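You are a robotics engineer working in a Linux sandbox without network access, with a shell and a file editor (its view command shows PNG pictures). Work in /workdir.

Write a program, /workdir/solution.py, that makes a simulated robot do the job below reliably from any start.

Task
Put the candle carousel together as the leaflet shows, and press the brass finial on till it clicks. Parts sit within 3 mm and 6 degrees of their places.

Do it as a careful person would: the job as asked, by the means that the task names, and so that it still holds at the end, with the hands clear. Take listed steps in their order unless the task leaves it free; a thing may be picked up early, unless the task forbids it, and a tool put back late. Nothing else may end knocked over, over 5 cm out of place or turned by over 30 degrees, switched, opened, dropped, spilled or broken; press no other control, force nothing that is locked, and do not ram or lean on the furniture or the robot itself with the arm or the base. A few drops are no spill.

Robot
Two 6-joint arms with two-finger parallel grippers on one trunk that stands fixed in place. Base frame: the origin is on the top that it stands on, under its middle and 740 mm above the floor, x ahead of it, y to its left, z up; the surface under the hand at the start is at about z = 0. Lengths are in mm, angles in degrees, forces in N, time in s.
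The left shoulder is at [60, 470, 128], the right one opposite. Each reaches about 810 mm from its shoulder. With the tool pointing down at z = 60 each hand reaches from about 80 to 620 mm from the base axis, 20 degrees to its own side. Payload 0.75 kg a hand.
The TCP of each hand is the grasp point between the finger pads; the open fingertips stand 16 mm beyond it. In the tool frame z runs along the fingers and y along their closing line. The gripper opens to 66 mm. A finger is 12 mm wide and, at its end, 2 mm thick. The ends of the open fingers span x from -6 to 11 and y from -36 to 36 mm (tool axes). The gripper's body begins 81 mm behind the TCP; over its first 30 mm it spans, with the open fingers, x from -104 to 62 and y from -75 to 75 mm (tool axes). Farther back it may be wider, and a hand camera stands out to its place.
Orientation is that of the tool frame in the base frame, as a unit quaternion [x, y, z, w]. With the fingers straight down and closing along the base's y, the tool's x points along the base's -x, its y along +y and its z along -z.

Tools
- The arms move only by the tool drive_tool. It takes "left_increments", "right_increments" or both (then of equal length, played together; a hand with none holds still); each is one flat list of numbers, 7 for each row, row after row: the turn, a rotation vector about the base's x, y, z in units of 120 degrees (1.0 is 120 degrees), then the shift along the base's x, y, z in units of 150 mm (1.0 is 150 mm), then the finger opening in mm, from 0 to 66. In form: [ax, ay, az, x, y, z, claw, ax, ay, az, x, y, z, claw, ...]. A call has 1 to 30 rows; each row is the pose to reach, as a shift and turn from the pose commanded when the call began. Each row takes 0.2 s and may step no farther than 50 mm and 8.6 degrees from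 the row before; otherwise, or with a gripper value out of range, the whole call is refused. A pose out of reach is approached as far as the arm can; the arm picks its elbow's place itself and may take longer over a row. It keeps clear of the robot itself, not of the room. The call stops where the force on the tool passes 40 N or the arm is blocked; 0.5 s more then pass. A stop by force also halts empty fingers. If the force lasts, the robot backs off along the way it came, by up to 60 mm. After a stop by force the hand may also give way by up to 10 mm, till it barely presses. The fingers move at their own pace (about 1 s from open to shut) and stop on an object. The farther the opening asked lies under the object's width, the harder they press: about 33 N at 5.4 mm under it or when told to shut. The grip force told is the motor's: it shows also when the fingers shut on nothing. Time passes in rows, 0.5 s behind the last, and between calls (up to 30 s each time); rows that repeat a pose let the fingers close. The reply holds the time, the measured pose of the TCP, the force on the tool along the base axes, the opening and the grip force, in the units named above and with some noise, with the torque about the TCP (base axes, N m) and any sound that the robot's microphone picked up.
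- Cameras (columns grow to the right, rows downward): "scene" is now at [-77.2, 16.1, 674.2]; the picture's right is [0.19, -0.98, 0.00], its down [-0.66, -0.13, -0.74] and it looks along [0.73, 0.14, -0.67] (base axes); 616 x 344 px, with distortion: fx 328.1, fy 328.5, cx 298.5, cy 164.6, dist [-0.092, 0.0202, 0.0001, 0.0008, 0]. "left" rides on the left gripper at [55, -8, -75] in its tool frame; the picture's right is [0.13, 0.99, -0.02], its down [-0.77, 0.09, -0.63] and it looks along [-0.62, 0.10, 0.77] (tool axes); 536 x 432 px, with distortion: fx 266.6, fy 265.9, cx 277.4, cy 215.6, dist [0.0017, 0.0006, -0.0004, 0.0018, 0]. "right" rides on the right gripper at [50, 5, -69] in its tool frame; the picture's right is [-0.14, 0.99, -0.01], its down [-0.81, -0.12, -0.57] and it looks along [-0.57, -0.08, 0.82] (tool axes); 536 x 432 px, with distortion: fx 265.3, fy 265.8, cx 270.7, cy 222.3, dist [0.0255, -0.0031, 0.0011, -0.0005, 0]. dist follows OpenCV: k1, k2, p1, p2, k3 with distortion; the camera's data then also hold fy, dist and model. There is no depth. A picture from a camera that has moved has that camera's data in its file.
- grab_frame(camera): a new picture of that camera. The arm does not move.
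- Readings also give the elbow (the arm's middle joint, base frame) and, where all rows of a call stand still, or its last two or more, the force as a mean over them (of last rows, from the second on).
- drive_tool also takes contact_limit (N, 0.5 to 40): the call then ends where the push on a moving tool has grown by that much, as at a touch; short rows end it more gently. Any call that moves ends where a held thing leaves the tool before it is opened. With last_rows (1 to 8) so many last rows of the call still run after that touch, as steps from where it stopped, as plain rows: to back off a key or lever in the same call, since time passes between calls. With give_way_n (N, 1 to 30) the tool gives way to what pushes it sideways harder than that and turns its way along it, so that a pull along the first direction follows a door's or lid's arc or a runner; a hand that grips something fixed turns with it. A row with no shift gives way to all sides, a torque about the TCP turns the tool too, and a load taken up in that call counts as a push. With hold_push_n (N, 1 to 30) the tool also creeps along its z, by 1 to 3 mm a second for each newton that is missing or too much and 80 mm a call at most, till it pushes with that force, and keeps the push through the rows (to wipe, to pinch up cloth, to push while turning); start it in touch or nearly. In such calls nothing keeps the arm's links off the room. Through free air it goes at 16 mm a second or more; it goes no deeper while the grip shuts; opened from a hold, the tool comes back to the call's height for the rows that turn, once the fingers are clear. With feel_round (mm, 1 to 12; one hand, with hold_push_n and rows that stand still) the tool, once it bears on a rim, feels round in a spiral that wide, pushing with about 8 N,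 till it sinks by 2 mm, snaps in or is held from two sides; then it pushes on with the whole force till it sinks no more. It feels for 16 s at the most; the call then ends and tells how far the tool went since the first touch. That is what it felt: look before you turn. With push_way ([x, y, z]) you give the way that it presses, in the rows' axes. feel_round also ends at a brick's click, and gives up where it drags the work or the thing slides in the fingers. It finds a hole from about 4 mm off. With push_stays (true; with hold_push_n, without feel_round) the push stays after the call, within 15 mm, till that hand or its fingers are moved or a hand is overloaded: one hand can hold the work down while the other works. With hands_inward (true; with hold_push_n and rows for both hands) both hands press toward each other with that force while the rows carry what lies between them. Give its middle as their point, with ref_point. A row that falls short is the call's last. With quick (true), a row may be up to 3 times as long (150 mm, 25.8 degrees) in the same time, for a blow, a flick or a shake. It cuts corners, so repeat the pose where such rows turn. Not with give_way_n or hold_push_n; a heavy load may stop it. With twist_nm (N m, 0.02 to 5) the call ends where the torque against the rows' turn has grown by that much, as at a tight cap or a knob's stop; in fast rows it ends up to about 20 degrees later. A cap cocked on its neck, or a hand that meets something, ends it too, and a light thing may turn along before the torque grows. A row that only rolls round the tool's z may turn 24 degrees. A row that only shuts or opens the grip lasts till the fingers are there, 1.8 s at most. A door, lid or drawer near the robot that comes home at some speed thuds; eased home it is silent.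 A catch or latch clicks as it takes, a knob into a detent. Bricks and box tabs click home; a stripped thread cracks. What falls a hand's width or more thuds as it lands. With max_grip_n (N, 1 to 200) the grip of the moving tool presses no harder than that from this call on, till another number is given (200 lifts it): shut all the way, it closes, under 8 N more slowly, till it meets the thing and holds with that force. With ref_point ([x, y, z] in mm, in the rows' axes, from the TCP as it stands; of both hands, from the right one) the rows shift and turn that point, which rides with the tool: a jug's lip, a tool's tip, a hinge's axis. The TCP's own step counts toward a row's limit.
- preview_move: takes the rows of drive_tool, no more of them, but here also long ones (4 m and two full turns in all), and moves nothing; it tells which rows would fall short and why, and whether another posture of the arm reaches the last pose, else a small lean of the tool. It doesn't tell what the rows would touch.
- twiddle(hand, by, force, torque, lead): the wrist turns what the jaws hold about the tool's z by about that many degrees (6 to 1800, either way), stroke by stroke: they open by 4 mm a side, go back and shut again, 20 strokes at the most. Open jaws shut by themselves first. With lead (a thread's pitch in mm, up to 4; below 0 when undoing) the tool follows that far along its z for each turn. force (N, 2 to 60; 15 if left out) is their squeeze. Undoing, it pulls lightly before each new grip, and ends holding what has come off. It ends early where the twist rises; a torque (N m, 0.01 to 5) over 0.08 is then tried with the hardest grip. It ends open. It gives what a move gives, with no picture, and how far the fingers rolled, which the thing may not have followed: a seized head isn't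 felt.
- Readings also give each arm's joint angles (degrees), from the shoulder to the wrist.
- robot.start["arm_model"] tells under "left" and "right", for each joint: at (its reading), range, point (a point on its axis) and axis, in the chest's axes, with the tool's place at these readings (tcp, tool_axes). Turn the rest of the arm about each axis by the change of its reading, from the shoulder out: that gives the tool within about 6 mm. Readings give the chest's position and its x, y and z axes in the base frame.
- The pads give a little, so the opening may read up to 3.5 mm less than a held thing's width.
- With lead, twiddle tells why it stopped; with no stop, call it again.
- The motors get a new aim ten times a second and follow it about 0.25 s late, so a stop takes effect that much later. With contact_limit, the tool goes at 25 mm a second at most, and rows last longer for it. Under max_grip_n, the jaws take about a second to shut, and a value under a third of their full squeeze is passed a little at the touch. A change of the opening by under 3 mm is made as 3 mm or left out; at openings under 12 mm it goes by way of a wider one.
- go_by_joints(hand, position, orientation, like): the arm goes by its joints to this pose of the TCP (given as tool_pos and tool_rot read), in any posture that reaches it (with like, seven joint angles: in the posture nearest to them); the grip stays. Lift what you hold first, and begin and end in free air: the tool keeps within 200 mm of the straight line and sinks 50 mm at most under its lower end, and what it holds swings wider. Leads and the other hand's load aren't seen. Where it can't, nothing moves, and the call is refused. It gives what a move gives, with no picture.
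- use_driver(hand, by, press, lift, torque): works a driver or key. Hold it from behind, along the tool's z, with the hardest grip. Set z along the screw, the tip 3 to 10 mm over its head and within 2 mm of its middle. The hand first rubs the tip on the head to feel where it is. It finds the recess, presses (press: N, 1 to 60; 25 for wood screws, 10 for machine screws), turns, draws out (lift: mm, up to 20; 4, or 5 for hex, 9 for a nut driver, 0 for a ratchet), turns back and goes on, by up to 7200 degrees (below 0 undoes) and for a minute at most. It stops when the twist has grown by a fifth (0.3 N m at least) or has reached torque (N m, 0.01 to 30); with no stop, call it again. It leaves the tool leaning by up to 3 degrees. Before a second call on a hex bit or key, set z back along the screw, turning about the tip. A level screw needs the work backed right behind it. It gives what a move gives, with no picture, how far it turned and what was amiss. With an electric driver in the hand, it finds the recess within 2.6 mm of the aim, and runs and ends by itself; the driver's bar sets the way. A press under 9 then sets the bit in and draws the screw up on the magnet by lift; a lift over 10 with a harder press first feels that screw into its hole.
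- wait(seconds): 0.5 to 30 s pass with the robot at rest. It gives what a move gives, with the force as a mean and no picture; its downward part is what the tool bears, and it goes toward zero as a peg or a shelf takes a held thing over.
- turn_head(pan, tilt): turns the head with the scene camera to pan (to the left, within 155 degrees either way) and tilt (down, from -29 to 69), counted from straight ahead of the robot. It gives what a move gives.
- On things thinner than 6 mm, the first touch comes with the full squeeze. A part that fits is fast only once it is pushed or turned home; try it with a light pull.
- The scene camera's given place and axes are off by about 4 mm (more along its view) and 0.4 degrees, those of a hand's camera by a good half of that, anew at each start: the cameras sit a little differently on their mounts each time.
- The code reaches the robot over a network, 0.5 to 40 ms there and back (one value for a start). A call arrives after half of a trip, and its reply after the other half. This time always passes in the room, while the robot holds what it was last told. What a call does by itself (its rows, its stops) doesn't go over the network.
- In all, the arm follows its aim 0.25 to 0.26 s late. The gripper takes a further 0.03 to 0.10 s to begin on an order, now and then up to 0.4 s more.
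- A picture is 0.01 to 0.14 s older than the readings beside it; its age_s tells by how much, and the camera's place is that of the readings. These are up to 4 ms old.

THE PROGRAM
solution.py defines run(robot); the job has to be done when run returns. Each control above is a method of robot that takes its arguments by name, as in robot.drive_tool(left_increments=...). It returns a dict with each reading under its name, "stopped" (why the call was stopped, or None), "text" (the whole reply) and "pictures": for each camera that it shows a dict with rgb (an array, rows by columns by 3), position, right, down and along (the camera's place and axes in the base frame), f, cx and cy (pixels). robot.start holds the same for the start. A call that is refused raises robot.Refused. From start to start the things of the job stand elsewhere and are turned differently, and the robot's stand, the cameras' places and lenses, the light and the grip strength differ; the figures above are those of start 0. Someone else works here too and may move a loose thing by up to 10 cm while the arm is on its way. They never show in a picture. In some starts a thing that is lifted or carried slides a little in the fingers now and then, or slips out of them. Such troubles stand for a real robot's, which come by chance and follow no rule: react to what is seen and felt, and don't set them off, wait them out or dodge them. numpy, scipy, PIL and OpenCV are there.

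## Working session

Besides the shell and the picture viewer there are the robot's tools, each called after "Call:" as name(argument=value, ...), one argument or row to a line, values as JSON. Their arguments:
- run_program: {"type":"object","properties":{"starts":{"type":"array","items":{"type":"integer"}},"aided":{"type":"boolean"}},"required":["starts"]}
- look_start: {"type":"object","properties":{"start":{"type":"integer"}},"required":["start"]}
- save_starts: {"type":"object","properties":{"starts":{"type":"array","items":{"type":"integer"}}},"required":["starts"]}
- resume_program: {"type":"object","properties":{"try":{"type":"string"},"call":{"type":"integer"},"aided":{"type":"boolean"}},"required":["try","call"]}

Start 0 reads:
t: 0.0
left_tool_pos: [287.6, 207.7, 294.9]
left_tool_rot: [0.0, 1.0, 0.004, -0.003]
left_contact_force: [-0.3, 0.5, -0.3]
left_ft_torque: [-0.03, 0.0, 0.02]
left_finger_gap: 66.0
left_gripper_force: 0.0
left_joint angles: [49.1, -0.5, 0.0, 77.7, 0.0, 103.4, 49.0]
left_elbow: [97.0, 426.8, 428.0]
right_tool_pos: [344.7, -81.9, 214.8]
right_tool_rot: [0.0, 1.0, -0.007, -0.004]
right_contact_force: [-1.1, -0.5, 0.2]
right_ft_torque: [0.0, -0.02, 0.01]
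right_finger_gap: 66.0
right_gripper_force: 0.0
right_joint angles: [53.8, 26.7, 0.0, 54.7, 0.0, 99.6, 53.7]
right_elbow: [170.7, -317.8, 369.0]
chest position: [0.2, -0.1, 128.0]
chest axes: [[1.0, 0.0003, 0.0], [-0.0003, 1.0, 0.0], [0.0, 0.0, 1.0]]
head pan, tilt: [11.0, 42.2]
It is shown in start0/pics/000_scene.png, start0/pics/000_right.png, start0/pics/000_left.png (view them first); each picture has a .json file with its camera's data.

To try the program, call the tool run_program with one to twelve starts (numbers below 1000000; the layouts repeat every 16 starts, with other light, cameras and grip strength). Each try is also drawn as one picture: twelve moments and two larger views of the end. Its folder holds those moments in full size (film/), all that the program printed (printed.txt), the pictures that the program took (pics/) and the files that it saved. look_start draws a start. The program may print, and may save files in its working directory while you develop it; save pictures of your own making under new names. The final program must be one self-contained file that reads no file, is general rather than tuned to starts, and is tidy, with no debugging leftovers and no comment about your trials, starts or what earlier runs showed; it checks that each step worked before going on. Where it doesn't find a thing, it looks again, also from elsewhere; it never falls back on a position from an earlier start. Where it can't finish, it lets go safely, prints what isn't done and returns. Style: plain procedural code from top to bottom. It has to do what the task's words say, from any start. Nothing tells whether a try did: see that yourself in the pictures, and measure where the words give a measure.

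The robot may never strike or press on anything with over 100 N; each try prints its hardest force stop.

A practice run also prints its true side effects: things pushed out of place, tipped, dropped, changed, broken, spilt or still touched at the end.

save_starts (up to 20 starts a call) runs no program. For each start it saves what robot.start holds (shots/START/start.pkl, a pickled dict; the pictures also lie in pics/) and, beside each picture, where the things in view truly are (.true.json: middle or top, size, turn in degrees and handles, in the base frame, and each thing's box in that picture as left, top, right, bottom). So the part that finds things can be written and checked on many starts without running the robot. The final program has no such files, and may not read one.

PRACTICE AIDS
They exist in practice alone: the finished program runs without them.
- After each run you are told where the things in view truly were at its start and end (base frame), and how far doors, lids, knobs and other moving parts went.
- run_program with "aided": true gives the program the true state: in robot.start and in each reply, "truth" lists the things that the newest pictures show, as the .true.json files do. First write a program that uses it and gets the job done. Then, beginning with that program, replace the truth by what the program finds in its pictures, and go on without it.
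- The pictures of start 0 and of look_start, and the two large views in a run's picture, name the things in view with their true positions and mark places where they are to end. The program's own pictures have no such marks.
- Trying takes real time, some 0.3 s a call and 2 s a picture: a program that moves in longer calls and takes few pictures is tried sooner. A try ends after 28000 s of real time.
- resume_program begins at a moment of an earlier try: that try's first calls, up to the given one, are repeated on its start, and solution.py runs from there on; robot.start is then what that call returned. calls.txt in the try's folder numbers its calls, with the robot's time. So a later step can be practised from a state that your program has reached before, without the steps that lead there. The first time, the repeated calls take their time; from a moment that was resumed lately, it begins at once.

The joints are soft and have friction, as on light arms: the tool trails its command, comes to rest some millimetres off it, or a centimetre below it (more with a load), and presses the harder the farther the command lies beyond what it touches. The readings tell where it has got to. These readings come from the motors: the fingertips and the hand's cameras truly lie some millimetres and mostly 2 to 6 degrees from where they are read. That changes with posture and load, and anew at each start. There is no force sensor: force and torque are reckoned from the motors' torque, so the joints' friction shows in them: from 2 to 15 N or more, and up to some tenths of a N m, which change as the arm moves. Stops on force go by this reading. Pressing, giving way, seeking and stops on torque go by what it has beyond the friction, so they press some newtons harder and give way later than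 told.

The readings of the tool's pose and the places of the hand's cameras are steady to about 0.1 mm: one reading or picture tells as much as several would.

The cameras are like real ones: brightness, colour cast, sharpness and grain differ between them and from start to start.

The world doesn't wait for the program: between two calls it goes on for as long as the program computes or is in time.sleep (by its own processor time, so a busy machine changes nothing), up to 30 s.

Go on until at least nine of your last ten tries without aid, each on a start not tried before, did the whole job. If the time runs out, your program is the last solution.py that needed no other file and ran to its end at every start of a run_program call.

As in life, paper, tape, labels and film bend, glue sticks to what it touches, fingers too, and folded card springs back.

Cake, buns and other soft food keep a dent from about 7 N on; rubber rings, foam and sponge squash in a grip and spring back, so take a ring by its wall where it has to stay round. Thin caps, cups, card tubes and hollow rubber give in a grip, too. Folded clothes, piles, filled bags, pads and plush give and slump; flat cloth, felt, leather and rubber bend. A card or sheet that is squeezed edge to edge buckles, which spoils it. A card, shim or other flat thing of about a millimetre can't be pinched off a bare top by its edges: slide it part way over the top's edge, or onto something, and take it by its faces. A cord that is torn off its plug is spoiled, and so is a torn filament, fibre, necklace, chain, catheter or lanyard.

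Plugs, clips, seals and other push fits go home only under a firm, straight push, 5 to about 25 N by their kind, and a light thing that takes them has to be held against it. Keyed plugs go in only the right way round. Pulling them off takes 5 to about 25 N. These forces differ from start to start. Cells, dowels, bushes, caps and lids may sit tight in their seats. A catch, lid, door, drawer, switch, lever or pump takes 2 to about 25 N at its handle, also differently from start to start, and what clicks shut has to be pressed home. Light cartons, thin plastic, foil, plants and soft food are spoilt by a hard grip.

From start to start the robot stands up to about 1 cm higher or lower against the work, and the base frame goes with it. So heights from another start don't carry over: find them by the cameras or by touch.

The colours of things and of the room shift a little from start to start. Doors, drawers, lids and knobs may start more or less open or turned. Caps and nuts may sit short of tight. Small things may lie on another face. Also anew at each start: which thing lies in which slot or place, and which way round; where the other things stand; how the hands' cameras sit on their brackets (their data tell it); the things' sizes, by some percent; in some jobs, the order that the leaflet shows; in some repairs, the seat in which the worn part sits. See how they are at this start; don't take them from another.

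```bash
cd /workdir; ls -laR . | head -50; cat start0/pics/*.json; nproc; python3 -V; pip list 2>/dev/null
```

```text
.:
total 16
drwxr-xr-x  4 agent agent 4096 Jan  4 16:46 .
drwxr-xr-x 22 root  root  4096 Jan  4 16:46 ..
drwxr-xr-x  2 agent agent 4096 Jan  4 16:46 pics
drwxr-xr-x  3 agent agent 4096 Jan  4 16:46 start0

./pics:
total 8
drwxr-xr-x 2 agent agent 4096 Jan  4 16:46 .
drwxr-xr-x 4 agent agent 4096 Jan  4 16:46 ..

./start0:
total 12
drwxr-xr-x 3 agent agent 4096 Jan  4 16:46 .
drwxr-xr-x 4 agent agent 4096 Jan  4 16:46 ..
drwxr-xr-x 2 agent agent 4096 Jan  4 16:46 pics

./start0/pics:
total 952
drwxr-xr-x 2 agent agent   4096 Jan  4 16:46 .
drwxr-xr-x 3 agent agent   4096 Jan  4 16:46 ..
-rw-r--r-- 1 agent agent    271 Jan  1  1970 000_left.json
-rw-r--r-- 1 agent agent 300948 Jan  1  1970 000_left.png
-rw-r--r-- 1 agent agent    276 Jan  1  1970 000_right.json
-rw-r--r-- 1 agent agent 306905 Jan  1  1970 000_right.png
-rw-r--r-- 1 agent agent    270 Jan  1  1970 000_scene.json
-rw-r--r-- 1 agent agent 343080 Jan  1  1970 000_scene.png
{"position": [232.9, 199.4, 371.2], "right": [-0.1306, 0.991, 0.0283], "down": [0.7733, 0.0838, 0.6285], "along": [0.6205, 0.104, -0.7773], "f": 266.6, "cx": 277.4, "cy": 215.6, "fy": 265.9, "dist": [0.0017, 0.0006, -0.0004, 0.0018, 0], "model": "radial", "age_s": 0.021}{"position": [295.7, -76.6, 284.5], "right": [0.1414, 0.9899, -0.0082], "down": [0.8146, -0.1116, 0.5691], "along": [0.5624, -0.0871, -0.8223], "f": 265.3, "cx": 270.7, "cy": 222.3, "fy": 265.8, "dist": [0.0255, -0.0031, 0.0011, -0.0005, 0], "model": "radial", "age_s": 0.029}{"position": [-77.2, 16.1, 674.2], "right": [0.1913, -0.9815, 0.0], "down": [-0.6596, -0.1285, -0.7406], "along": [0.7269, 0.1417, -0.672], "f": 328.1, "cx": 298.5, "cy": 164.6, "fy": 328.5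, "dist": [-0.092, 0.0202, 0.0001, 0.0008, 0], "model": "radial", "age_s": 0.046}2
Python 3.13.15
```

View /workdir/start0/pics/000_scene.png

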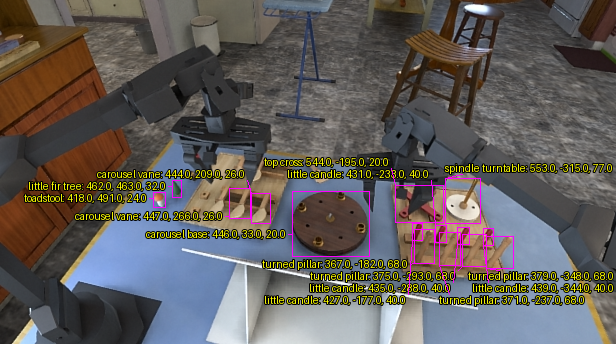

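View /workdir/start0/pics/000_right.png

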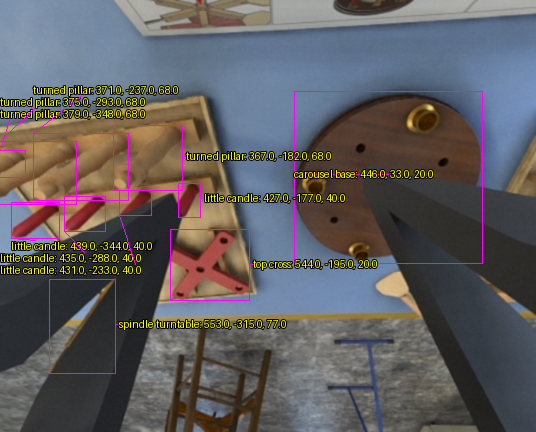

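View /workdir/start0/pics/000_left.png

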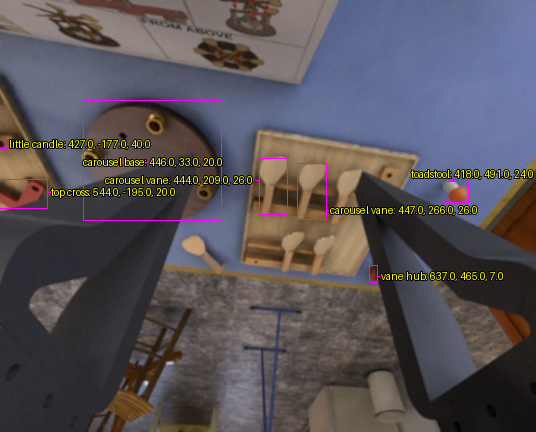

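Call:
save_starts(
  starts=[0,1,2,3,4,5,6,7,8,9,10,11,12,13,14,15],
)

```text
shots/0: start.pkl, pics/000_scene.true.json, pics/000_right.true.json, pics/000_left.true.json
shots/1: start.pkl, pics/000_scene.true.json, pics/000_right.true.json, pics/000_left.true.json
shots/2: start.pkl, pics/000_scene.true.json, pics/000_right.true.json, pics/000_left.true.json
shots/3: start.pkl, pics/000_scene.true.json, pics/000_right.true.json, pics/000_left.true.json
shots/4: start.pkl, pics/000_scene.true.json, pics/000_right.true.json, pics/000_left.true.json
shots/5: start.pkl, pics/000_scene.true.json, pics/000_right.true.json, pics/000_left.true.json
shots/6: start.pkl, pics/000_scene.true.json, pics/000_right.true.json, pics/000_left.true.json
shots/7: start.pkl, pics/000_scene.true.json, pics/000_right.true.json, pics/000_left.true.json
shots/8: start.pkl, pics/000_scene.true.json, pics/000_right.true.json, pics/000_left.true.json
shots/9: start.pkl, pics/000_scene.true.json, pics/000_right.true.json, pics/000_left.true.json
shots/10: start.pkl, pics/000_scene.true.json, pics/000_right.true.json, pics/000_left.true.json
shots/11: start.pkl, pics/000_scene.true.json, pics/000_right.true.json, pics/000_left.true.json
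shots/12: start.pkl, pics/000_scene.true.json, pics/000_right.true.json, pics/000_left.true.json
shots/13: start.pkl, pics/000_scene.true.json, pics/000_right.true.json, pics/000_left.true.json
shots/14: start.pkl, pics/000_scene.true.json, pics/000_right.true.json, pics/000_left.true.json
shots/15: start.pkl, pics/000_scene.true.json, pics/000_right.true.json, pics/000_left.true.json
```

Call:
look_start(
  start=1,
)

```text
t: 0.0
left_tool_pos: [396.5, 276.8, 210.6]
left_tool_rot: [0.0, 1.0, 0.004, -0.005]
left_contact_force: [-0.5, 0.7, -1.4]
left_ft_torque: [-0.01, 0.0, 0.01]
left_finger_gap: 66.0
left_gripper_force: 0.2
left_joint angles: [29.9, 6.0, 0.0, 85.8, -0.1, 89.0, 29.9]
left_elbow: [138.9, 425.0, 420.0]
right_tool_pos: [344.2, -83.8, 233.1]
right_tool_rot: [0.0, 1.0, -0.007, -0.004]
right_contact_force: [0.0, -0.7, -0.2]
right_ft_torque: [0.03, 0.0, 0.02]
right_finger_gap: 66.0
right_gripper_force: 0.1
right_joint angles: [53.7, 27.2, 0.0, 50.2, 0.0, 103.5, 53.6]
right_elbow: [172.9, -317.1, 368.0]
chest position: [0.0, 0.2, 128.1]
chest axes: [[1.0, 0.0, 0.0], [0.0, 1.0, 0.0], [0.0, 0.0, 1.0]]
head pan, tilt: [16.0, 49.4]
pictures: runs/002_start1/pics/000_scene.png, runs/002_start1/pics/000_right.png, runs/002_start1/pics/000_left.png
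```

```bash
cd /workdir; for c in scene right left; do python3 -c "
import json,sys
d=json.load(open('shots/0/pics/000_$c.true.json'))
print(type(d))
if isinstance(d,dict):
    for k,v in d.items():
        if isinstance(v,list):
            print(k)
            for e in v: print('  ',e)
        else: print(k,v)
else:
    for e in d: print(e)
"; done; python3 -c "
import pickle
d=pickle.load(open('shots/0/start.pkl','rb'))
for k,v in d.items():
    if k=='pictures':
        for c,p in v.items(): print(c,{a:(b.shape if a=='rgb' else b) for a,b in p.items()})
    else: print(k,v)
"; python3 -c "
import cv2,scipy,numpy;print(cv2.__version__,scipy.__version__,numpy.__version__)"; python3 -c "import matplotlib; print(matplotlib.__version__)"; python3 -c "import torch"; free -g; df -h /workdir; which gcc g++ cc
```

```text
<class 'dict'>
time_s 0.0
things
   {'name': 'carousel base', 'centre': [446.0, 33.0, 20.0], 'size': [194.0, 194.0, 41.0], 'yaw': 76.0, 'tilt': 0, 'foot_top_z': [0.0, 40.0], 'box': [292, 191, 369, 256]}
   {'name': 'turned pillar', 'centre': [379.0, -348.0, 68.0], 'size': [16.0, 16.0, 119.0], 'yaw': 94.0, 'tilt': 0, 'foot_top_z': [8.0, 128.0], 'box': [486, 236, 513, 268]}
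   {'name': 'little candle', 'centre': [439.0, -344.0, 40.0], 'size': [13.0, 13.0, 66.0], 'yaw': 94.0, 'tilt': 0, 'foot_top_z': [7.0, 73.0], 'box': [483, 228, 493, 245]}
   {'name': 'turned pillar', 'centre': [375.0, -293.0, 68.0], 'size': [16.0, 16.0, 119.0], 'yaw': 94.0, 'tilt': 0, 'foot_top_z': [8.0, 128.0], 'box': [462, 234, 486, 266]}
   {'name': 'little candle', 'centre': [435.0, -288.0, 40.0], 'size': [13.0, 13.0, 66.0], 'yaw': 94.0, 'tilt': 0, 'foot_top_z': [7.0, 73.0], 'box': [457, 227, 469, 244]}
   {'name': 'turned pillar', 'centre': [371.0, -237.0, 68.0], 'size': [16.0, 16.0, 119.0], 'yaw': 94.0, 'tilt': 0, 'foot_top_z': [8.0, 128.0], 'box': [439, 232, 460, 265]}
   {'name': 'little candle', 'centre': [431.0, -233.0, 40.0], 'size': [13.0, 13.0, 66.0], 'yaw': 94.0, 'tilt': 0, 'foot_top_z': [7.0, 73.0], 'box': [435, 225, 446, 242]}
   {'name': 'turned pillar', 'centre': [367.0, -182.0, 68.0], 'size': [16.0, 16.0, 119.0], 'yaw': 94.0, 'tilt': 0, 'foot_top_z': [8.0, 128.0], 'box': [414, 229, 434, 263]}
   {'name': 'little candle', 'centre': [427.0, -177.0, 40.0], 'size': [13.0, 13.0, 66.0], 'yaw': -101.0, 'tilt': 0, 'foot_top_z': [7.0, 73.0], 'box': [412, 223, 422, 240]}
   {'name': 'spindle turntable', 'centre': [553.0, -315.0, 77.0], 'size': [87.0, 87.0, 141.0], 'yaw': 94.0, 'tilt': 0, 'foot_top_z': [7.0, 148.0], 'box': [445, 178, 480, 223]}
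   {'name': 'top cross', 'centre': [544.0, -195.0, 20.0], 'size': [118.0, 118.0, 7.0], 'yaw': 94.0, 'tilt': 0, 'foot_top_z': [16.0, 24.0], 'box': [395, 185, 443, 222]}
   {'name': 'little fir tree', 'centre': [462.0, 463.0, 32.0], 'size': [23.0, 23.0, 65.0], 'yaw': 28.0, 'tilt': 0, 'foot_top_z': [0.0, 65.0], 'box': [172, 180, 181, 197]}
   {'name': 'toadstool', 'centre': [418.0, 491.0, 24.0], 'size': [26.0, 26.0, 49.0], 'yaw': 0.0, 'tilt': 0, 'foot_top_z': [0.0, 49.0], 'box': [153, 192, 165, 207]}
   {'name': 'vane hub', 'centre': [637.0, 465.0, 7.0], 'size': [49.0, 49.0, 15.0], 'yaw': -41.0, 'tilt': 0, 'foot_top_z': [0.0, 15.0]}
   {'name': 'carousel vane', 'centre': [444.0, 209.0, 26.0], 'size': [97.0, 40.0, 31.0], 'yaw': 177.0, 'tilt': 0, 'foot_top_z': [11.0, 42.0], 'box': [251, 193, 270, 223]}
   {'name': 'carousel vane', 'centre': [447.0, 266.0, 26.0], 'size': [97.0, 40.0, 31.0], 'yaw': 177.0, 'tilt': 0, 'foot_top_z': [11.0, 42.0], 'box': [229, 188, 250, 218]}
<class 'dict'>
time_s 0.0
things
   {'name': 'carousel base', 'centre': [446.0, 33.0, 20.0], 'size': [194.0, 194.0, 41.0], 'yaw': 76.0, 'tilt': 0, 'foot_top_z': [0.0, 40.0], 'box': [294, 91, 482, 263]}
   {'name': 'turned pillar', 'centre': [379.0, -348.0, 68.0], 'size': [16.0, 16.0, 119.0], 'yaw': 94.0, 'tilt': 0, 'foot_top_z': [8.0, 128.0], 'box': [-7, 150, 25, 177]}
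   {'name': 'little candle', 'centre': [439.0, -344.0, 40.0], 'size': [13.0, 13.0, 66.0], 'yaw': 94.0, 'tilt': 0, 'foot_top_z': [7.0, 73.0], 'box': [11, 202, 59, 238]}
   {'name': 'turned pillar', 'centre': [375.0, -293.0, 68.0], 'size': [16.0, 16.0, 119.0], 'yaw': 94.0, 'tilt': 0, 'foot_top_z': [8.0, 128.0], 'box': [-7, 141, 76, 204]}
   {'name': 'little candle', 'centre': [435.0, -288.0, 40.0], 'size': [13.0, 13.0, 66.0], 'yaw': 94.0, 'tilt': 0, 'foot_top_z': [7.0, 73.0], 'box': [64, 196, 105, 231]}
   {'name': 'turned pillar', 'centre': [371.0, -237.0, 68.0], 'size': [16.0, 16.0, 119.0], 'yaw': 94.0, 'tilt': 0, 'foot_top_z': [8.0, 128.0], 'box': [33, 133, 128, 200]}
   {'name': 'little candle', 'centre': [431.0, -233.0, 40.0], 'size': [13.0, 13.0, 66.0], 'yaw': 94.0, 'tilt': 0, 'foot_top_z': [7.0, 73.0], 'box': [119, 190, 151, 215]}
   {'name': 'turned pillar', 'centre': [367.0, -182.0, 68.0], 'size': [16.0, 16.0, 119.0], 'yaw': 94.0, 'tilt': 0, 'foot_top_z': [8.0, 128.0], 'box': [113, 125, 182, 190]}
   {'name': 'little candle', 'centre': [427.0, -177.0, 40.0], 'size': [13.0, 13.0, 66.0], 'yaw': -101.0, 'tilt': 0, 'foot_top_z': [7.0, 73.0], 'box': [178, 183, 200, 217]}
   {'name': 'spindle turntable', 'centre': [553.0, -315.0, 77.0], 'size': [87.0, 87.0, 141.0], 'yaw': 94.0, 'tilt': 0, 'foot_top_z': [7.0, 148.0], 'box': [49, 279, 115, 373]}
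   {'name': 'top cross', 'centre': [544.0, -195.0, 20.0], 'size': [118.0, 118.0, 7.0], 'yaw': 94.0, 'tilt': 0, 'foot_top_z': [16.0, 24.0], 'box': [170, 229, 249, 300]}
   {'name': 'little fir tree', 'centre': [462.0, 463.0, 32.0], 'size': [23.0, 23.0, 65.0], 'yaw': 28.0, 'tilt': 0, 'foot_top_z': [0.0, 65.0]}
   {'name': 'toadstool', 'centre': [418.0, 491.0, 24.0], 'size': [26.0, 26.0, 49.0], 'yaw': 0.0, 'tilt': 0, 'foot_top_z': [0.0, 49.0]}
   {'name': 'vane hub', 'centre': [637.0, 465.0, 7.0], 'size': [49.0, 49.0, 15.0], 'yaw': -41.0, 'tilt': 0, 'foot_top_z': [0.0, 15.0]}
   {'name': 'carousel vane', 'centre': [444.0, 209.0, 26.0], 'size': [97.0, 40.0, 31.0], 'yaw': 177.0, 'tilt': 0, 'foot_top_z': [11.0, 42.0]}
   {'name': 'carousel vane', 'centre': [447.0, 266.0, 26.0], 'size': [97.0, 40.0, 31.0], 'yaw': 177.0, 'tilt': 0, 'foot_top_z': [11.0, 42.0]}
<class 'dict'>
time_s 0.0
things
   {'name': 'carousel base', 'centre': [446.0, 33.0, 20.0], 'size': [194.0, 194.0, 41.0], 'yaw': 76.0, 'tilt': 0, 'foot_top_z': [0.0, 40.0], 'box': [83, 100, 221, 220]}
   {'name': 'turned pillar', 'centre': [379.0, -348.0, 68.0], 'size': [16.0, 16.0, 119.0], 'yaw': 94.0, 'tilt': 0, 'foot_top_z': [8.0, 128.0]}
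   {'name': 'little candle', 'centre': [439.0, -344.0, 40.0], 'size': [13.0, 13.0, 66.0], 'yaw': 94.0, 'tilt': 0, 'foot_top_z': [7.0, 73.0]}
   {'name': 'turned pillar', 'centre': [375.0, -293.0, 68.0], 'size': [16.0, 16.0, 119.0], 'yaw': 94.0, 'tilt': 0, 'foot_top_z': [8.0, 128.0]}
   {'name': 'little candle', 'centre': [435.0, -288.0, 40.0], 'size': [13.0, 13.0, 66.0], 'yaw': 94.0, 'tilt': 0, 'foot_top_z': [7.0, 73.0]}
   {'name': 'turned pillar', 'centre': [371.0, -237.0, 68.0], 'size': [16.0, 16.0, 119.0], 'yaw': 94.0, 'tilt': 0, 'foot_top_z': [8.0, 128.0]}
   {'name': 'little candle', 'centre': [431.0, -233.0, 40.0], 'size': [13.0, 13.0, 66.0], 'yaw': 94.0, 'tilt': 0, 'foot_top_z': [7.0, 73.0]}
   {'name': 'turned pillar', 'centre': [367.0, -182.0, 68.0], 'size': [16.0, 16.0, 119.0], 'yaw': 94.0, 'tilt': 0, 'foot_top_z': [8.0, 128.0]}
   {'name': 'little candle', 'centre': [427.0, -177.0, 40.0], 'size': [13.0, 13.0, 66.0], 'yaw': -101.0, 'tilt': 0, 'foot_top_z': [7.0, 73.0], 'box': [-1, 139, 5, 148]}
   {'name': 'spindle turntable', 'centre': [553.0, -315.0, 77.0], 'size': [87.0, 87.0, 141.0], 'yaw': 94.0, 'tilt': 0, 'foot_top_z': [7.0, 148.0]}
   {'name': 'top cross', 'centre': [544.0, -195.0, 20.0], 'size': [118.0, 118.0, 7.0], 'yaw': 94.0, 'tilt': 0, 'foot_top_z': [16.0, 24.0], 'box': [-1, 179, 47, 208]}
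   {'name': 'little fir tree', 'centre': [462.0, 463.0, 32.0], 'size': [23.0, 23.0, 65.0], 'yaw': 28.0, 'tilt': 0, 'foot_top_z': [0.0, 65.0]}
   {'name': 'toadstool', 'centre': [418.0, 491.0, 24.0], 'size': [26.0, 26.0, 49.0], 'yaw': 0.0, 'tilt': 0, 'foot_top_z': [0.0, 49.0], 'box': [443, 181, 468, 202]}
   {'name': 'vane hub', 'centre': [637.0, 465.0, 7.0], 'size': [49.0, 49.0, 15.0], 'yaw': -41.0, 'tilt': 0, 'foot_top_z': [0.0, 15.0], 'box': [369, 265, 377, 282]}
   {'name': 'carousel vane', 'centre': [444.0, 209.0, 26.0], 'size': [97.0, 40.0, 31.0], 'yaw': 177.0, 'tilt': 0, 'foot_top_z': [11.0, 42.0], 'box': [259, 158, 287, 214]}
   {'name': 'carousel vane', 'centre': [447.0, 266.0, 26.0], 'size': [97.0, 40.0, 31.0], 'yaw': 177.0, 'tilt': 0, 'foot_top_z': [11.0, 42.0], 'box': [297, 163, 326, 219]}
stopped None
text t: 0.0
left_tool_pos: [287.6, 207.7, 294.9]
left_tool_rot: [0.0, 1.0, 0.004, -0.003]
left_contact_force: [-0.3, 0.5, -0.3]
left_ft_torque: [-0.03, 0.0, 0.02]
left_finger_gap: 66.0
left_gripper_force: 0.0
left_joint angles: [49.1, -0.5, 0.0, 77.7, 0.0, 103.4, 49.0]
left_elbow: [97.0, 426.8, 428.0]
right_tool_pos: [344.7, -81.9, 214.8]
right_tool_rot: [0.0, 1.0, -0.007, -0.004]
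right_contact_force: [-1.1, -0.5, 0.2]
right_ft_torque: [0.0, -0.02, 0.01]
right_finger_gap: 66.0
right_gripper_force: 0.0
right_joint angles: [53.8, 26.7, 0.0, 54.7, 0.0, 99.6, 53.7]
right_elbow: [170.7, -317.8, 369.0]
chest position: [0.2, -0.1, 128.0]
chest axes: [[1.0, 0.0003, 0.0], [-0.0003, 1.0, 0.0], [0.0, 0.0, 1.0]]
head pan, tilt: [11.0, 42.2]
t 0.0
left_tool_pos [287.6, 207.7, 294.9]
left_tool_rot [0.0, 1.0, 0.004, -0.003]
left_contact_force [-0.3, 0.5, -0.3]
left_ft_torque [-0.03, 0.0, 0.02]
left_finger_gap 66.0
left_gripper_force 0.0
left_joint angles [49.1, -0.5, 0.0, 77.7, 0.0, 103.4, 49.0]
left_elbow [97.0, 426.8, 428.0]
right_tool_pos [344.7, -81.9, 214.8]
right_tool_rot [0.0, 1.0, -0.007, -0.004]
right_contact_force [-1.1, -0.5, 0.2]
right_ft_torque [0.0, -0.02, 0.01]
right_finger_gap 66.0
right_gripper_force 0.0
right_joint angles [53.8, 26.7, 0.0, 54.7, 0.0, 99.6, 53.7]
right_elbow [170.7, -317.8, 369.0]
chest position [0.2, -0.1, 128.0]
chest axes [[1.0, 0.0003, 0.0], [-0.0003, 1.0, 0.0], [0.0, 0.0, 1.0]]
head pan, tilt [11.0, 42.2]
scene {'position': array([-77.2,  16.1, 674.2]), 'right': array([ 0.1913, -0.9815,  0.    ]), 'down': array([-0.6596, -0.1285, -0.7406]), 'along': array([ 0.7269,  0.1417, -0.672 ]), 'f': 328.1, 'cx': 298.5, 'cy': 164.6, 'fy': 328.5, 'dist': array([-0.092 ,  0.0202,  0.0001,  0.0008,  0.    ]), 'model': 'radial', 'age_s': 0.046, 'rgb': (344, 616, 3)}
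right {'position': array([295.7, -76.6, 284.5]), 'right': array([ 0.1414,  0.9899, -0.0082]), 'down': array([ 0.8146, -0.1116,  0.5691]), 'along': array([ 0.5624, -0.0871, -0.8223]), 'f': 265.3, 'cx': 270.7, 'cy': 222.3, 'fy': 265.8, 'dist': array([ 0.0255, -0.0031,  0.0011, -0.0005,  0.    ]), 'model': 'radial', 'age_s': 0.029, 'rgb': (432, 536, 3)}
left {'position': array([232.9, 199.4, 371.2]), 'right': array([-0.1306,  0.991 ,  0.0283]), 'down': array([0.7733, 0.0838, 0.6285]), 'along': array([ 0.6205,  0.104 , -0.7773]), 'f': 266.6, 'cx': 277.4, 'cy': 215.6, 'fy': 265.9, 'dist': array([ 0.0017,  0.0006, -0.0004,  0.0018,  0.    ]), 'model': 'radial', 'age_s': 0.021, 'rgb': (432, 536, 3)}
arm_model {'left': {'at': [49.08, -0.46, 0.0, 77.72, -0.01, 103.42, 49.01], 'range': [[-175.0, 175.0], [-104.0, 70.0], [0.0, 0.0], [2.0, 178.0], [-175.0, 175.0], [-105.0, 126.0], [-175.0, 175.0]], 'point': [[60.0, 470.0, -48.0], [60.0, 470.0, 0.0], [60.0, 470.0, 0.0], [97.4, 426.8, 300.5], [225.2, 279.4, 344.6], [289.1, 205.7, 366.7], [288.3, 206.7, 261.9]], 'axis': [[0.0, 0.0, -1.0], [0.7556, 0.655, 0.0], [0.0, 0.0, 0.0], [0.7556, 0.655, 0.0], [-0.6389, 0.737, -0.2205], [0.7556, 0.6551, 0.0002], [0.0077, -0.0091, 0.9999]], 'slides': [False, False, False, False, False, False, False], 'tcp': [287.7, 207.5, 166.9], 'tool_axes': [[-1.0, 0.0004, 0.0069], [0.0004, 1.0, 0.0091], [-0.0069, 0.0091, -0.9999]]}, 'right': {'at': [53.75, 26.66, 0.0, 54.68, -0.02, 99.59, 53.73], 'range': [[-175.0, 175.0], [-104.0, 70.0], [0.0, 0.0], [2.0, 178.0], [-175.0, 175.0], [-105.0, 126.0], [-175.0, 175.0]], 'point': [[60.0, -470.0, -48.0], [60.0, -470.0, 0.0], [60.0, -470.0, 0.0], [171.0, -318.5, 241.4], [288.0, -159.1, 271.6], [346.4, -79.4, 286.6], [345.4, -80.7, 181.9]], 'axis': [[0.0, 0.0, 1.0], [-0.8065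, 0.5913, 0.0], [0.0, 0.0, 0.0], [-0.8065, 0.5913, 0.0], [0.5845, 0.7973, 0.1506], [-0.8064, 0.5913, -0.0004], [-0.0093, -0.0133, -0.9999]], 'slides': [False, False, False, False, False, False, False], 'tcp': [344.6, -82.0, 86.9], 'tool_axes': [[-1.0, 0.0005, 0.0085], [0.0004, 0.9999, -0.0133], [-0.0085, -0.0133, -0.9999]]}}
4.12.0 1.16.1 2.3.5
               total        used        free      shared  buff/cache   available
Mem:               3           0           3           0           0           3
Swap:              0           0           0
Filesystem      Size  Used Avail Use% Mounted on
/dev/vda        252G  1.4G   80G   2% /Traceback (most recent call last):
  File "<string>", line 1, in <module>
    import matplotlib; print(matplotlib.__version__)
    ^^^^^^^^^^^^^^^^^
ModuleNotFoundError: No module named 'matplotlib'
Traceback (most recent call last):
  File "<string>", line 1, in <module>
    import torch
ModuleNotFoundError: No module named 'torch'
which: no gcc in (/usr/local/sbin:/usr/local/bin:/usr/sbin:/usr/bin:/sbin:/bin)
which: no g++ in (/usr/local/sbin:/usr/local/bin:/usr/sbin:/usr/bin:/sbin:/bin)
which: no cc in (/usr/local/sbin:/usr/local/bin:/usr/sbin:/usr/bin:/sbin:/bin)
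```

View /workdir/runs/002_start1/pics/000_scene.png

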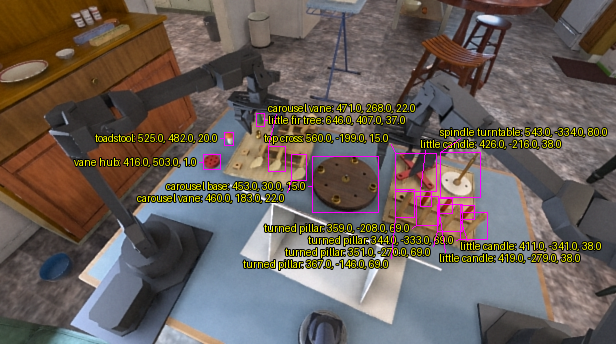

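```bash
cd /workdir; mkdir -p tmp dev; cat > dev/mont.py <<'E'
import sys,cv2,numpy as np
def mont(ims,cols,scale=1.0,labels=None):
    out=[]
    H=max(i.shape[0] for i in ims);W=max(i.shape[1] for i in ims)
    for k,i in enumerate(ims):
        if i.ndim==2: i=cv2.cvtColor(i,cv2.COLOR_GRAY2BGR)
        c=np.zeros((H,W,3),np.uint8);c[:i.shape[0],:i.shape[1]]=i
        c=cv2.resize(c,None,fx=scale,fy=scale,interpolation=cv2.INTER_CUBIC if scale>1 else cv2.INTER_AREA)
        if labels: cv2.putText(c,str(labels[k]),(3,14),0,0.5,(0,255,255),1)
        out.append(c)
    while len(out)%cols: out.append(np.zeros_like(out[0]))
    return np.vstack([np.hstack(out[r:r+cols]) for r in range(0,len(out),cols)])
if __name__=='__main__':
    o,cols,s=sys.argv[1],int(sys.argv[2]),float(sys.argv[3])
    fs=sys.argv[4:]
    cv2.imwrite(o,mont([cv2.imread(f) for f in fs],cols,s,[f[-28:] for f in fs]))
E
python3 dev/mont.py tmp/a.png 3 1.05 shots/{0..11}/pics/000_scene.png
python3 - <<'E'
import json
for s in range(16):
    d=json.load(open(f'/workdir/shots/{s}/pics/000_scene.true.json'))
    print('---',s)
    if s in (1,2,3):
      for t in d['things']: print(t['name'],t.get('centre'),t['size'],t['yaw'],t['tilt'],t['foot_top_z'])
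    else: print(sorted(set(t['name'] for t in d['things'])))
E
```

```text
--- 0
['carousel base', 'carousel vane', 'little candle', 'little fir tree', 'spindle turntable', 'toadstool', 'top cross', 'turned pillar', 'vane hub']
--- 1
carousel base [453.0, 30.0, 15.0] [219.0, 219.0, 46.0] 81.0 0 [-8.0, 38.0]
turned pillar [344.0, -333.0, 69.0] [18.0, 18.0, 135.0] 83.0 0 [2.0, 136.0]
little candle [411.0, -341.0, 38.0] [15.0, 15.0, 74.0] 83.0 0 [1.0, 75.0]
turned pillar [351.0, -270.0, 69.0] [18.0, 18.0, 135.0] 83.0 0 [2.0, 136.0]
little candle [419.0, -279.0, 38.0] [15.0, 15.0, 74.0] 83.0 0 [1.0, 75.0]
turned pillar [359.0, -208.0, 69.0] [18.0, 18.0, 135.0] 83.0 0 [2.0, 136.0]
little candle [426.0, -216.0, 38.0] [15.0, 15.0, 74.0] 83.0 0 [1.0, 75.0]
turned pillar [367.0, -146.0, 69.0] [18.0, 18.0, 135.0] 140.0 0 [2.0, 136.0]
little candle [410.0, -165.0, 38.0] [15.0, 15.0, 74.0] -119.0 0 [1.0, 75.0]
spindle turntable [543.0, -334.0, 80.0] [98.0, 98.0, 159.0] 83.0 0 [1.0, 159.0]
top cross [560.0, -199.0, 15.0] [133.0, 133.0, 8.0] 83.0 0 [11.0, 19.0]
little fir tree [646.0, 407.0, 37.0] [26.0, 26.0, 73.0] -32.0 0 [1.0, 74.0]
toadstool [525.0, 482.0, 20.0] [29.0, 29.0, 55.0] -12.0 0 [-8.0, 48.0]
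vane hub [416.0, 503.0, 1.0] [55.0, 55.0, 17.0] 15.0 0 [-8.0, 9.0]
carousel vane [460.0, 183.0, 22.0] [109.0, 45.0, 35.0] -177.0 1 [4.0, 40.0]
carousel vane [471.0, 268.0, 22.0] [109.0, 45.0, 35.0] -178.0 0 [5.0, 39.0]
--- 2
carousel base [466.0, -62.0, 11.0] [201.0, 201.0, 42.0] 91.0 0 [-10.0, 32.0]
turned pillar [423.0, -436.0, 61.0] [16.0, 16.0, 124.0] 87.0 0 [-1.0, 122.0]
little candle [485.0, -440.0, 32.0] [13.0, 13.0, 68.0] 87.0 0 [-2.0, 66.0]
turned pillar [426.0, -379.0, 61.0] [16.0, 16.0, 124.0] 87.0 0 [-1.0, 122.0]
little candle [488.0, -382.0, 32.0] [13.0, 13.0, 68.0] 87.0 0 [-2.0, 66.0]
turned pillar [429.0, -321.0, 61.0] [16.0, 16.0, 124.0] 87.0 0 [-1.0, 122.0]
little candle [491.0, -325.0, 32.0] [13.0, 13.0, 68.0] 87.0 0 [-2.0, 66.0]
turned pillar [432.0, -264.0, 61.0] [16.0, 16.0, 124.0] 87.0 0 [-1.0, 122.0]
little candle [494.0, -267.0, 32.0] [13.0, 13.0, 68.0] 87.0 0 [-2.0, 66.0]
spindle turntable [606.0, -425.0, 71.0] [90.0, 90.0, 146.0] 87.0 0 [-2.0, 143.0]
top cross [612.0, -301.0, 11.0] [122.0, 122.0, 8.0] 87.0 0 [7.0, 15.0]
little fir tree [441.0, 321.0, 31.0] [24.0, 24.0, 67.0] 137.0 0 [-2.0, 65.0]
toadstool [392.0, 372.0, 15.0] [27.0, 27.0, 51.0] 65.0 0 [-10.0, 41.0]
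vane hub [659.0, 416.0, -2.0] [51.0, 51.0, 15.0] -111.0 0 [-10.0, 5.0]
carousel vane [494.0, 115.0, 17.0] [100.0, 41.0, 32.0] -179.0 0 [2.0, 33.0]
carousel vane [492.0, 175.0, 17.0] [100.0, 41.0, 32.0] -179.0 0 [2.0, 33.0]
--- 3
carousel base [442.0, -65.0, 15.0] [215.0, 215.0, 45.0] 75.0 0 [-8.0, 37.0]
turned pillar [324.0, -430.0, 67.0] [18.0, 18.0, 132.0] 83.0 0 [1.0, 133.0]
little candle [390.0, -437.0, 37.0] [14.0, 14.0, 73.0] 83.0 0 [0.0, 73.0]
turned pillar [331.0, -369.0, 67.0] [18.0, 18.0, 132.0] 83.0 0 [1.0, 133.0]
little candle [397.0, -376.0, 37.0] [14.0, 14.0, 73.0] 83.0 0 [0.0, 73.0]
turned pillar [338.0, -308.0, 67.0] [18.0, 18.0, 132.0] 83.0 0 [1.0, 133.0]
little candle [404.0, -315.0, 37.0] [14.0, 14.0, 73.0] 83.0 0 [0.0, 73.0]
turned pillar [345.0, -247.0, 67.0] [18.0, 18.0, 132.0] -177.0 0 [1.0, 133.0]
little candle [391.0, -255.0, 37.0] [14.0, 14.0, 73.0] 119.0 0 [0.0, 73.0]
spindle turntable [520.0, -430.0, 78.0] [96.0, 96.0, 156.0] 83.0 0 [0.0, 156.0]
top cross [535.0, -297.0, 15.0] [130.0, 130.0, 8.0] 83.0 0 [10.0, 19.0]
little fir tree [580.0, 291.0, 36.0] [26.0, 26.0, 72.0] -41.0 0 [0.0, 72.0]
toadstool [417.0, 312.0, 28.0] [29.0, 29.0, 54.0] -68.0 0 [1.0, 56.0]
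vane hub [512.0, 401.0, 0.0] [54.0, 54.0, 16.0] -139.0 0 [-8.0, 8.0]
carousel vane [426.0, 112.0, 22.0] [107.0, 44.0, 34.0] -32.0 5 [-1.0, 44.0]
carousel vane [439.0, 174.0, 21.0] [107.0, 44.0, 34.0] 169.0 0 [4.0, 38.0]
--- 4
['carousel base', 'carousel vane', 'little candle', 'little fir tree', 'spindle turntable', 'toadstool', 'top cross', 'turned pillar', 'vane hub']
--- 5
['carousel base', 'carousel vane', 'little candle', 'little fir tree', 'spindle turntable', 'toadstool', 'top cross', 'turned pillar', 'vane hub']
--- 6
['carousel base', 'carousel vane', 'little candle', 'little fir tree', 'spindle turntable', 'toadstool', 'top cross', 'turned pillar', 'vane hub']
--- 7
['carousel base', 'carousel vane', 'little candle', 'little fir tree', 'spindle turntable', 'toadstool', 'top cross', 'turned pillar', 'vane hub']
--- 8
['carousel base', 'carousel vane', 'little candle', 'little fir tree', 'spindle turntable', 'toadstool', 'top cross', 'turned pillar', 'vane hub']
--- 9
['carousel base', 'carousel vane', 'little candle', 'little fir tree', 'spindle turntable', 'toadstool', 'top cross', 'turned pillar', 'vane hub']
--- 10
['carousel base', 'carousel vane', 'little candle', 'little fir tree', 'spindle turntable', 'toadstool', 'top cross', 'turned pillar', 'vane hub']
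--- 11
['carousel base', 'carousel vane', 'little candle', 'little fir tree', 'spindle turntable', 'toadstool', 'top cross', 'turned pillar', 'vane hub']
--- 12
['carousel base', 'carousel vane', 'little candle', 'little fir tree', 'spindle turntable', 'toadstool', 'top cross', 'turned pillar', 'vane hub']
--- 13
['carousel base', 'carousel vane', 'little candle', 'little fir tree', 'spindle turntable', 'top cross', 'turned pillar', 'vane hub']
--- 14
['carousel base', 'carousel vane', 'little candle', 'spindle turntable', 'toadstool', 'top cross', 'turned pillar', 'vane hub']
--- 15
['carousel base', 'carousel vane', 'little candle', 'little fir tree', 'spindle turntable', 'toadstool', 'top cross', 'turned pillar', 'vane hub']
```

View /workdir/tmp/a.png

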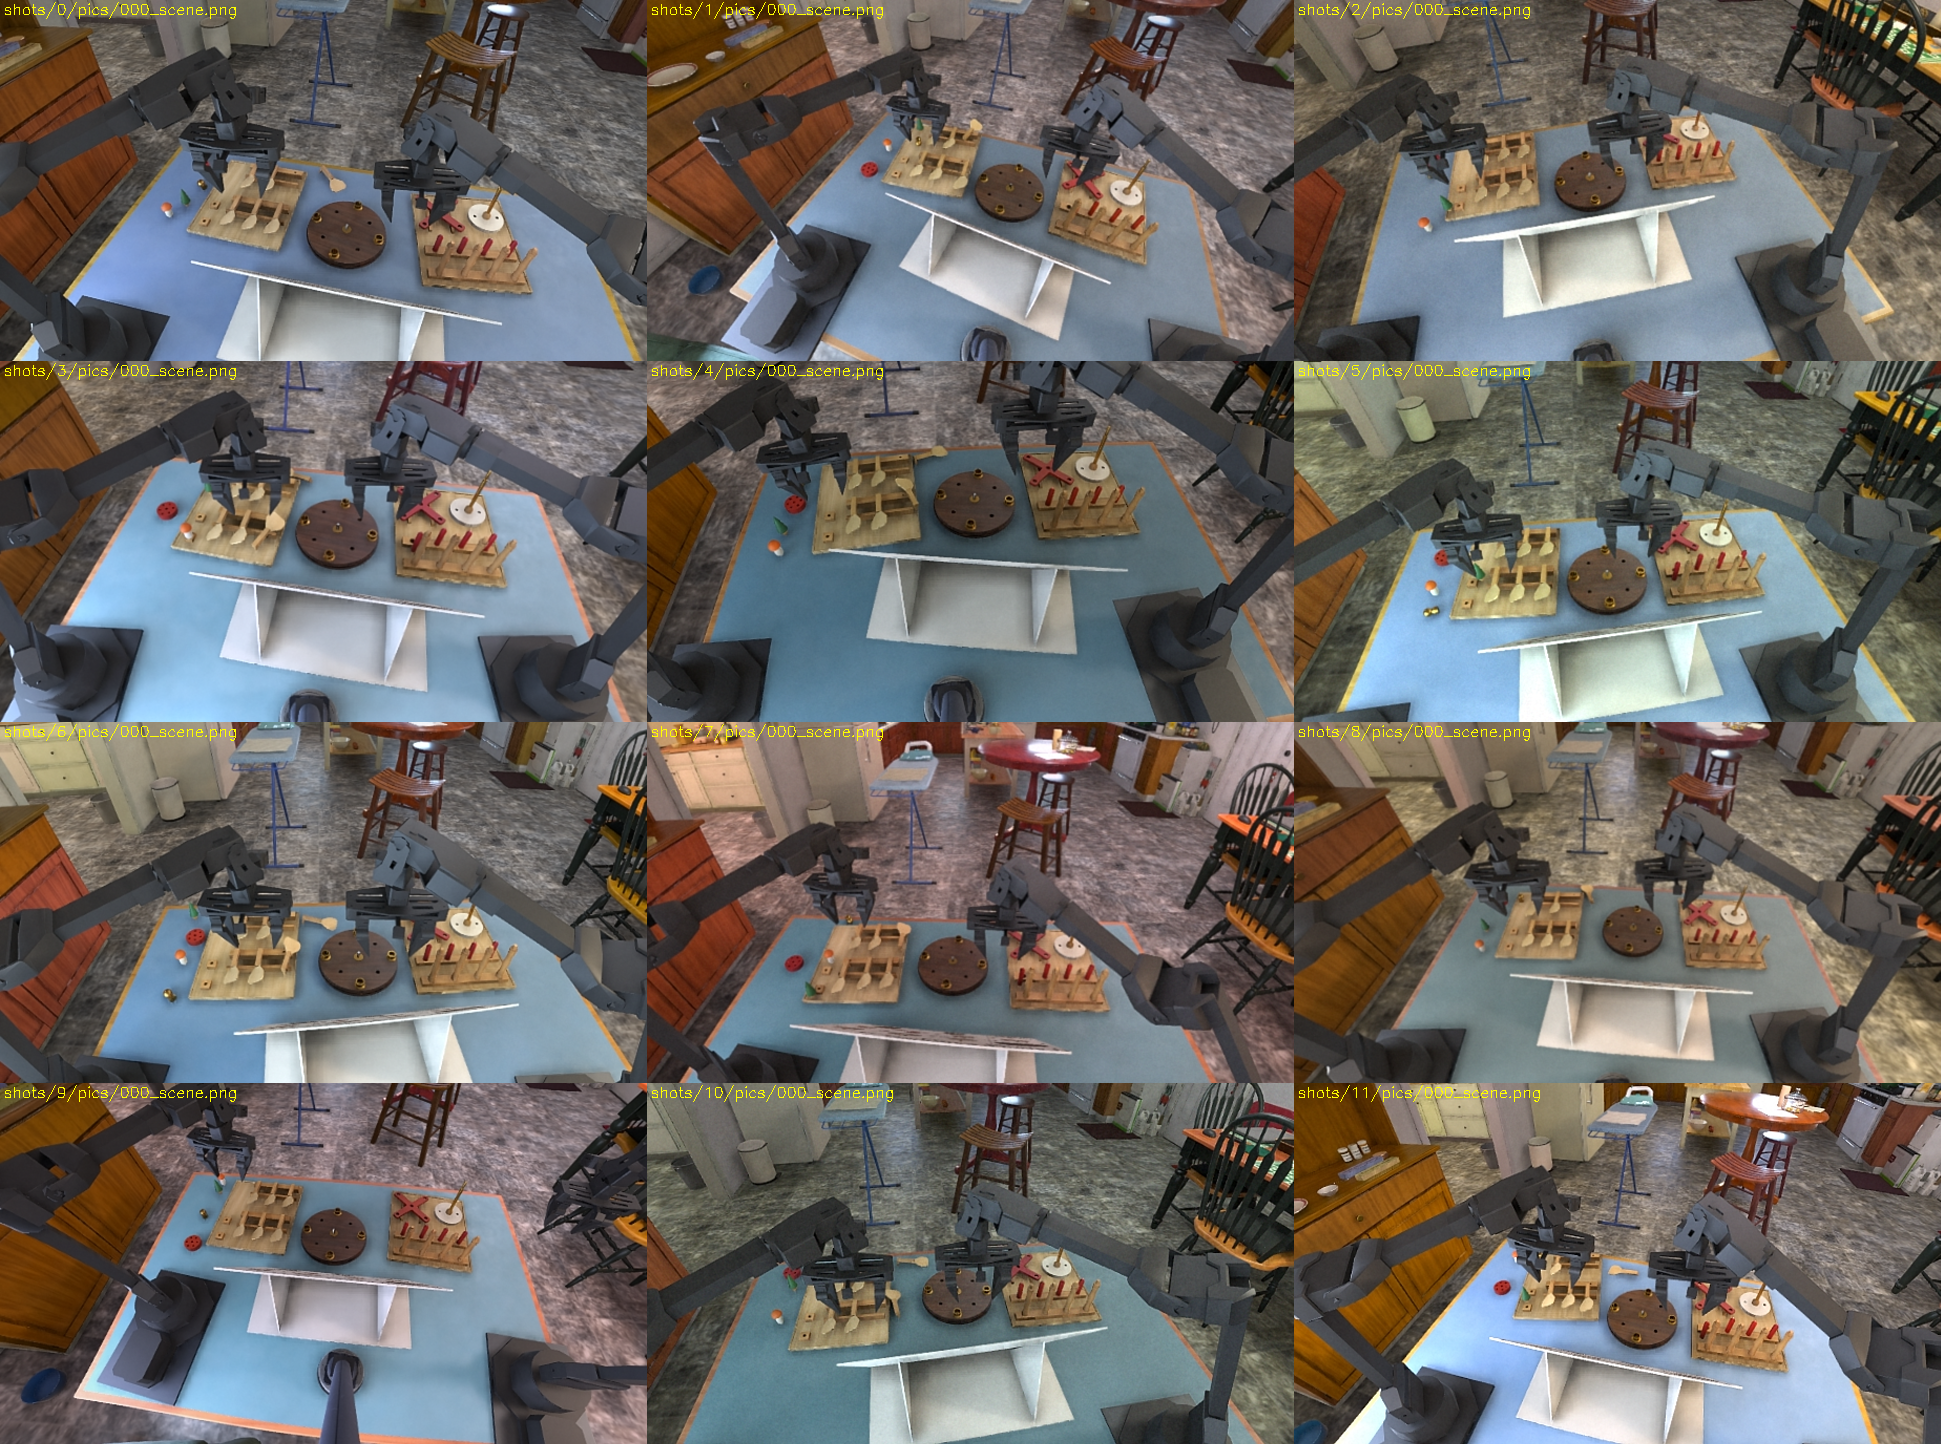

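```bash
cd /workdir; cat > solution.py <<'E'
import numpy as np, pickle
from scipy.spatial.transform import Rotation as Ro

def down(psi, pitch=0):
    return Ro.from_euler('z',psi,degrees=True)*Ro.from_euler('y',-pitch,degrees=True)*Ro.from_quat([0,1,0,0])

def run(robot):
    cmd={h:[np.array(robot.start[h+'_tool_pos'],float),Ro.from_quat(robot.start[h+'_tool_rot'])] for h in ('left','right')}
    def move(h,p,R,claw=66):
        p=np.array(p,float)
        p0,R0=cmd[h]
        rv=(R*R0.inv()).as_rotvec(degrees=True); d=p-p0
        n=int(max(np.linalg.norm(d)/35,np.linalg.norm(rv)/8))+1
        rows=[]
        for i in list(range(1,n+1))+[n,n]:
            rows+=list(rv*i/n/120)+list(d*i/n/150)+[claw]
        r=robot.drive_tool(**{h+'_increments':[float(v) for v in rows]})
        cmd[h]=[p,R]
        print('cmd',p,R.as_quat().round(3)); print(r['text']); print(list(r['pictures']), list(r))
        return r
    move('left',[400,400,300],down(0))
    move('right',[450,-50,260],down(90))
    move('right',[480,-50,200],down(175,20))
    r=robot.grab_frame(camera='right'); print(r['text'],list(r))
    move('right',[400,-80,130],down(179,30))
    robot.grab_frame(camera='right')
    move('right',[400,30,130],down(179,30))
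    robot.grab_frame(camera='right')
    move('right',[400,120,130],down(179,30))
    robot.grab_frame(camera='right')
    move('right',[450,-50,260],down(90))
    move('right',[400,-400,300],down(0))
    r=robot.turn_head(pan=0,tilt=50); print(r['text'])
    r=robot.grab_frame(camera='scene')
    print(r.get('truth'))
E
```

```text
(no output)
```

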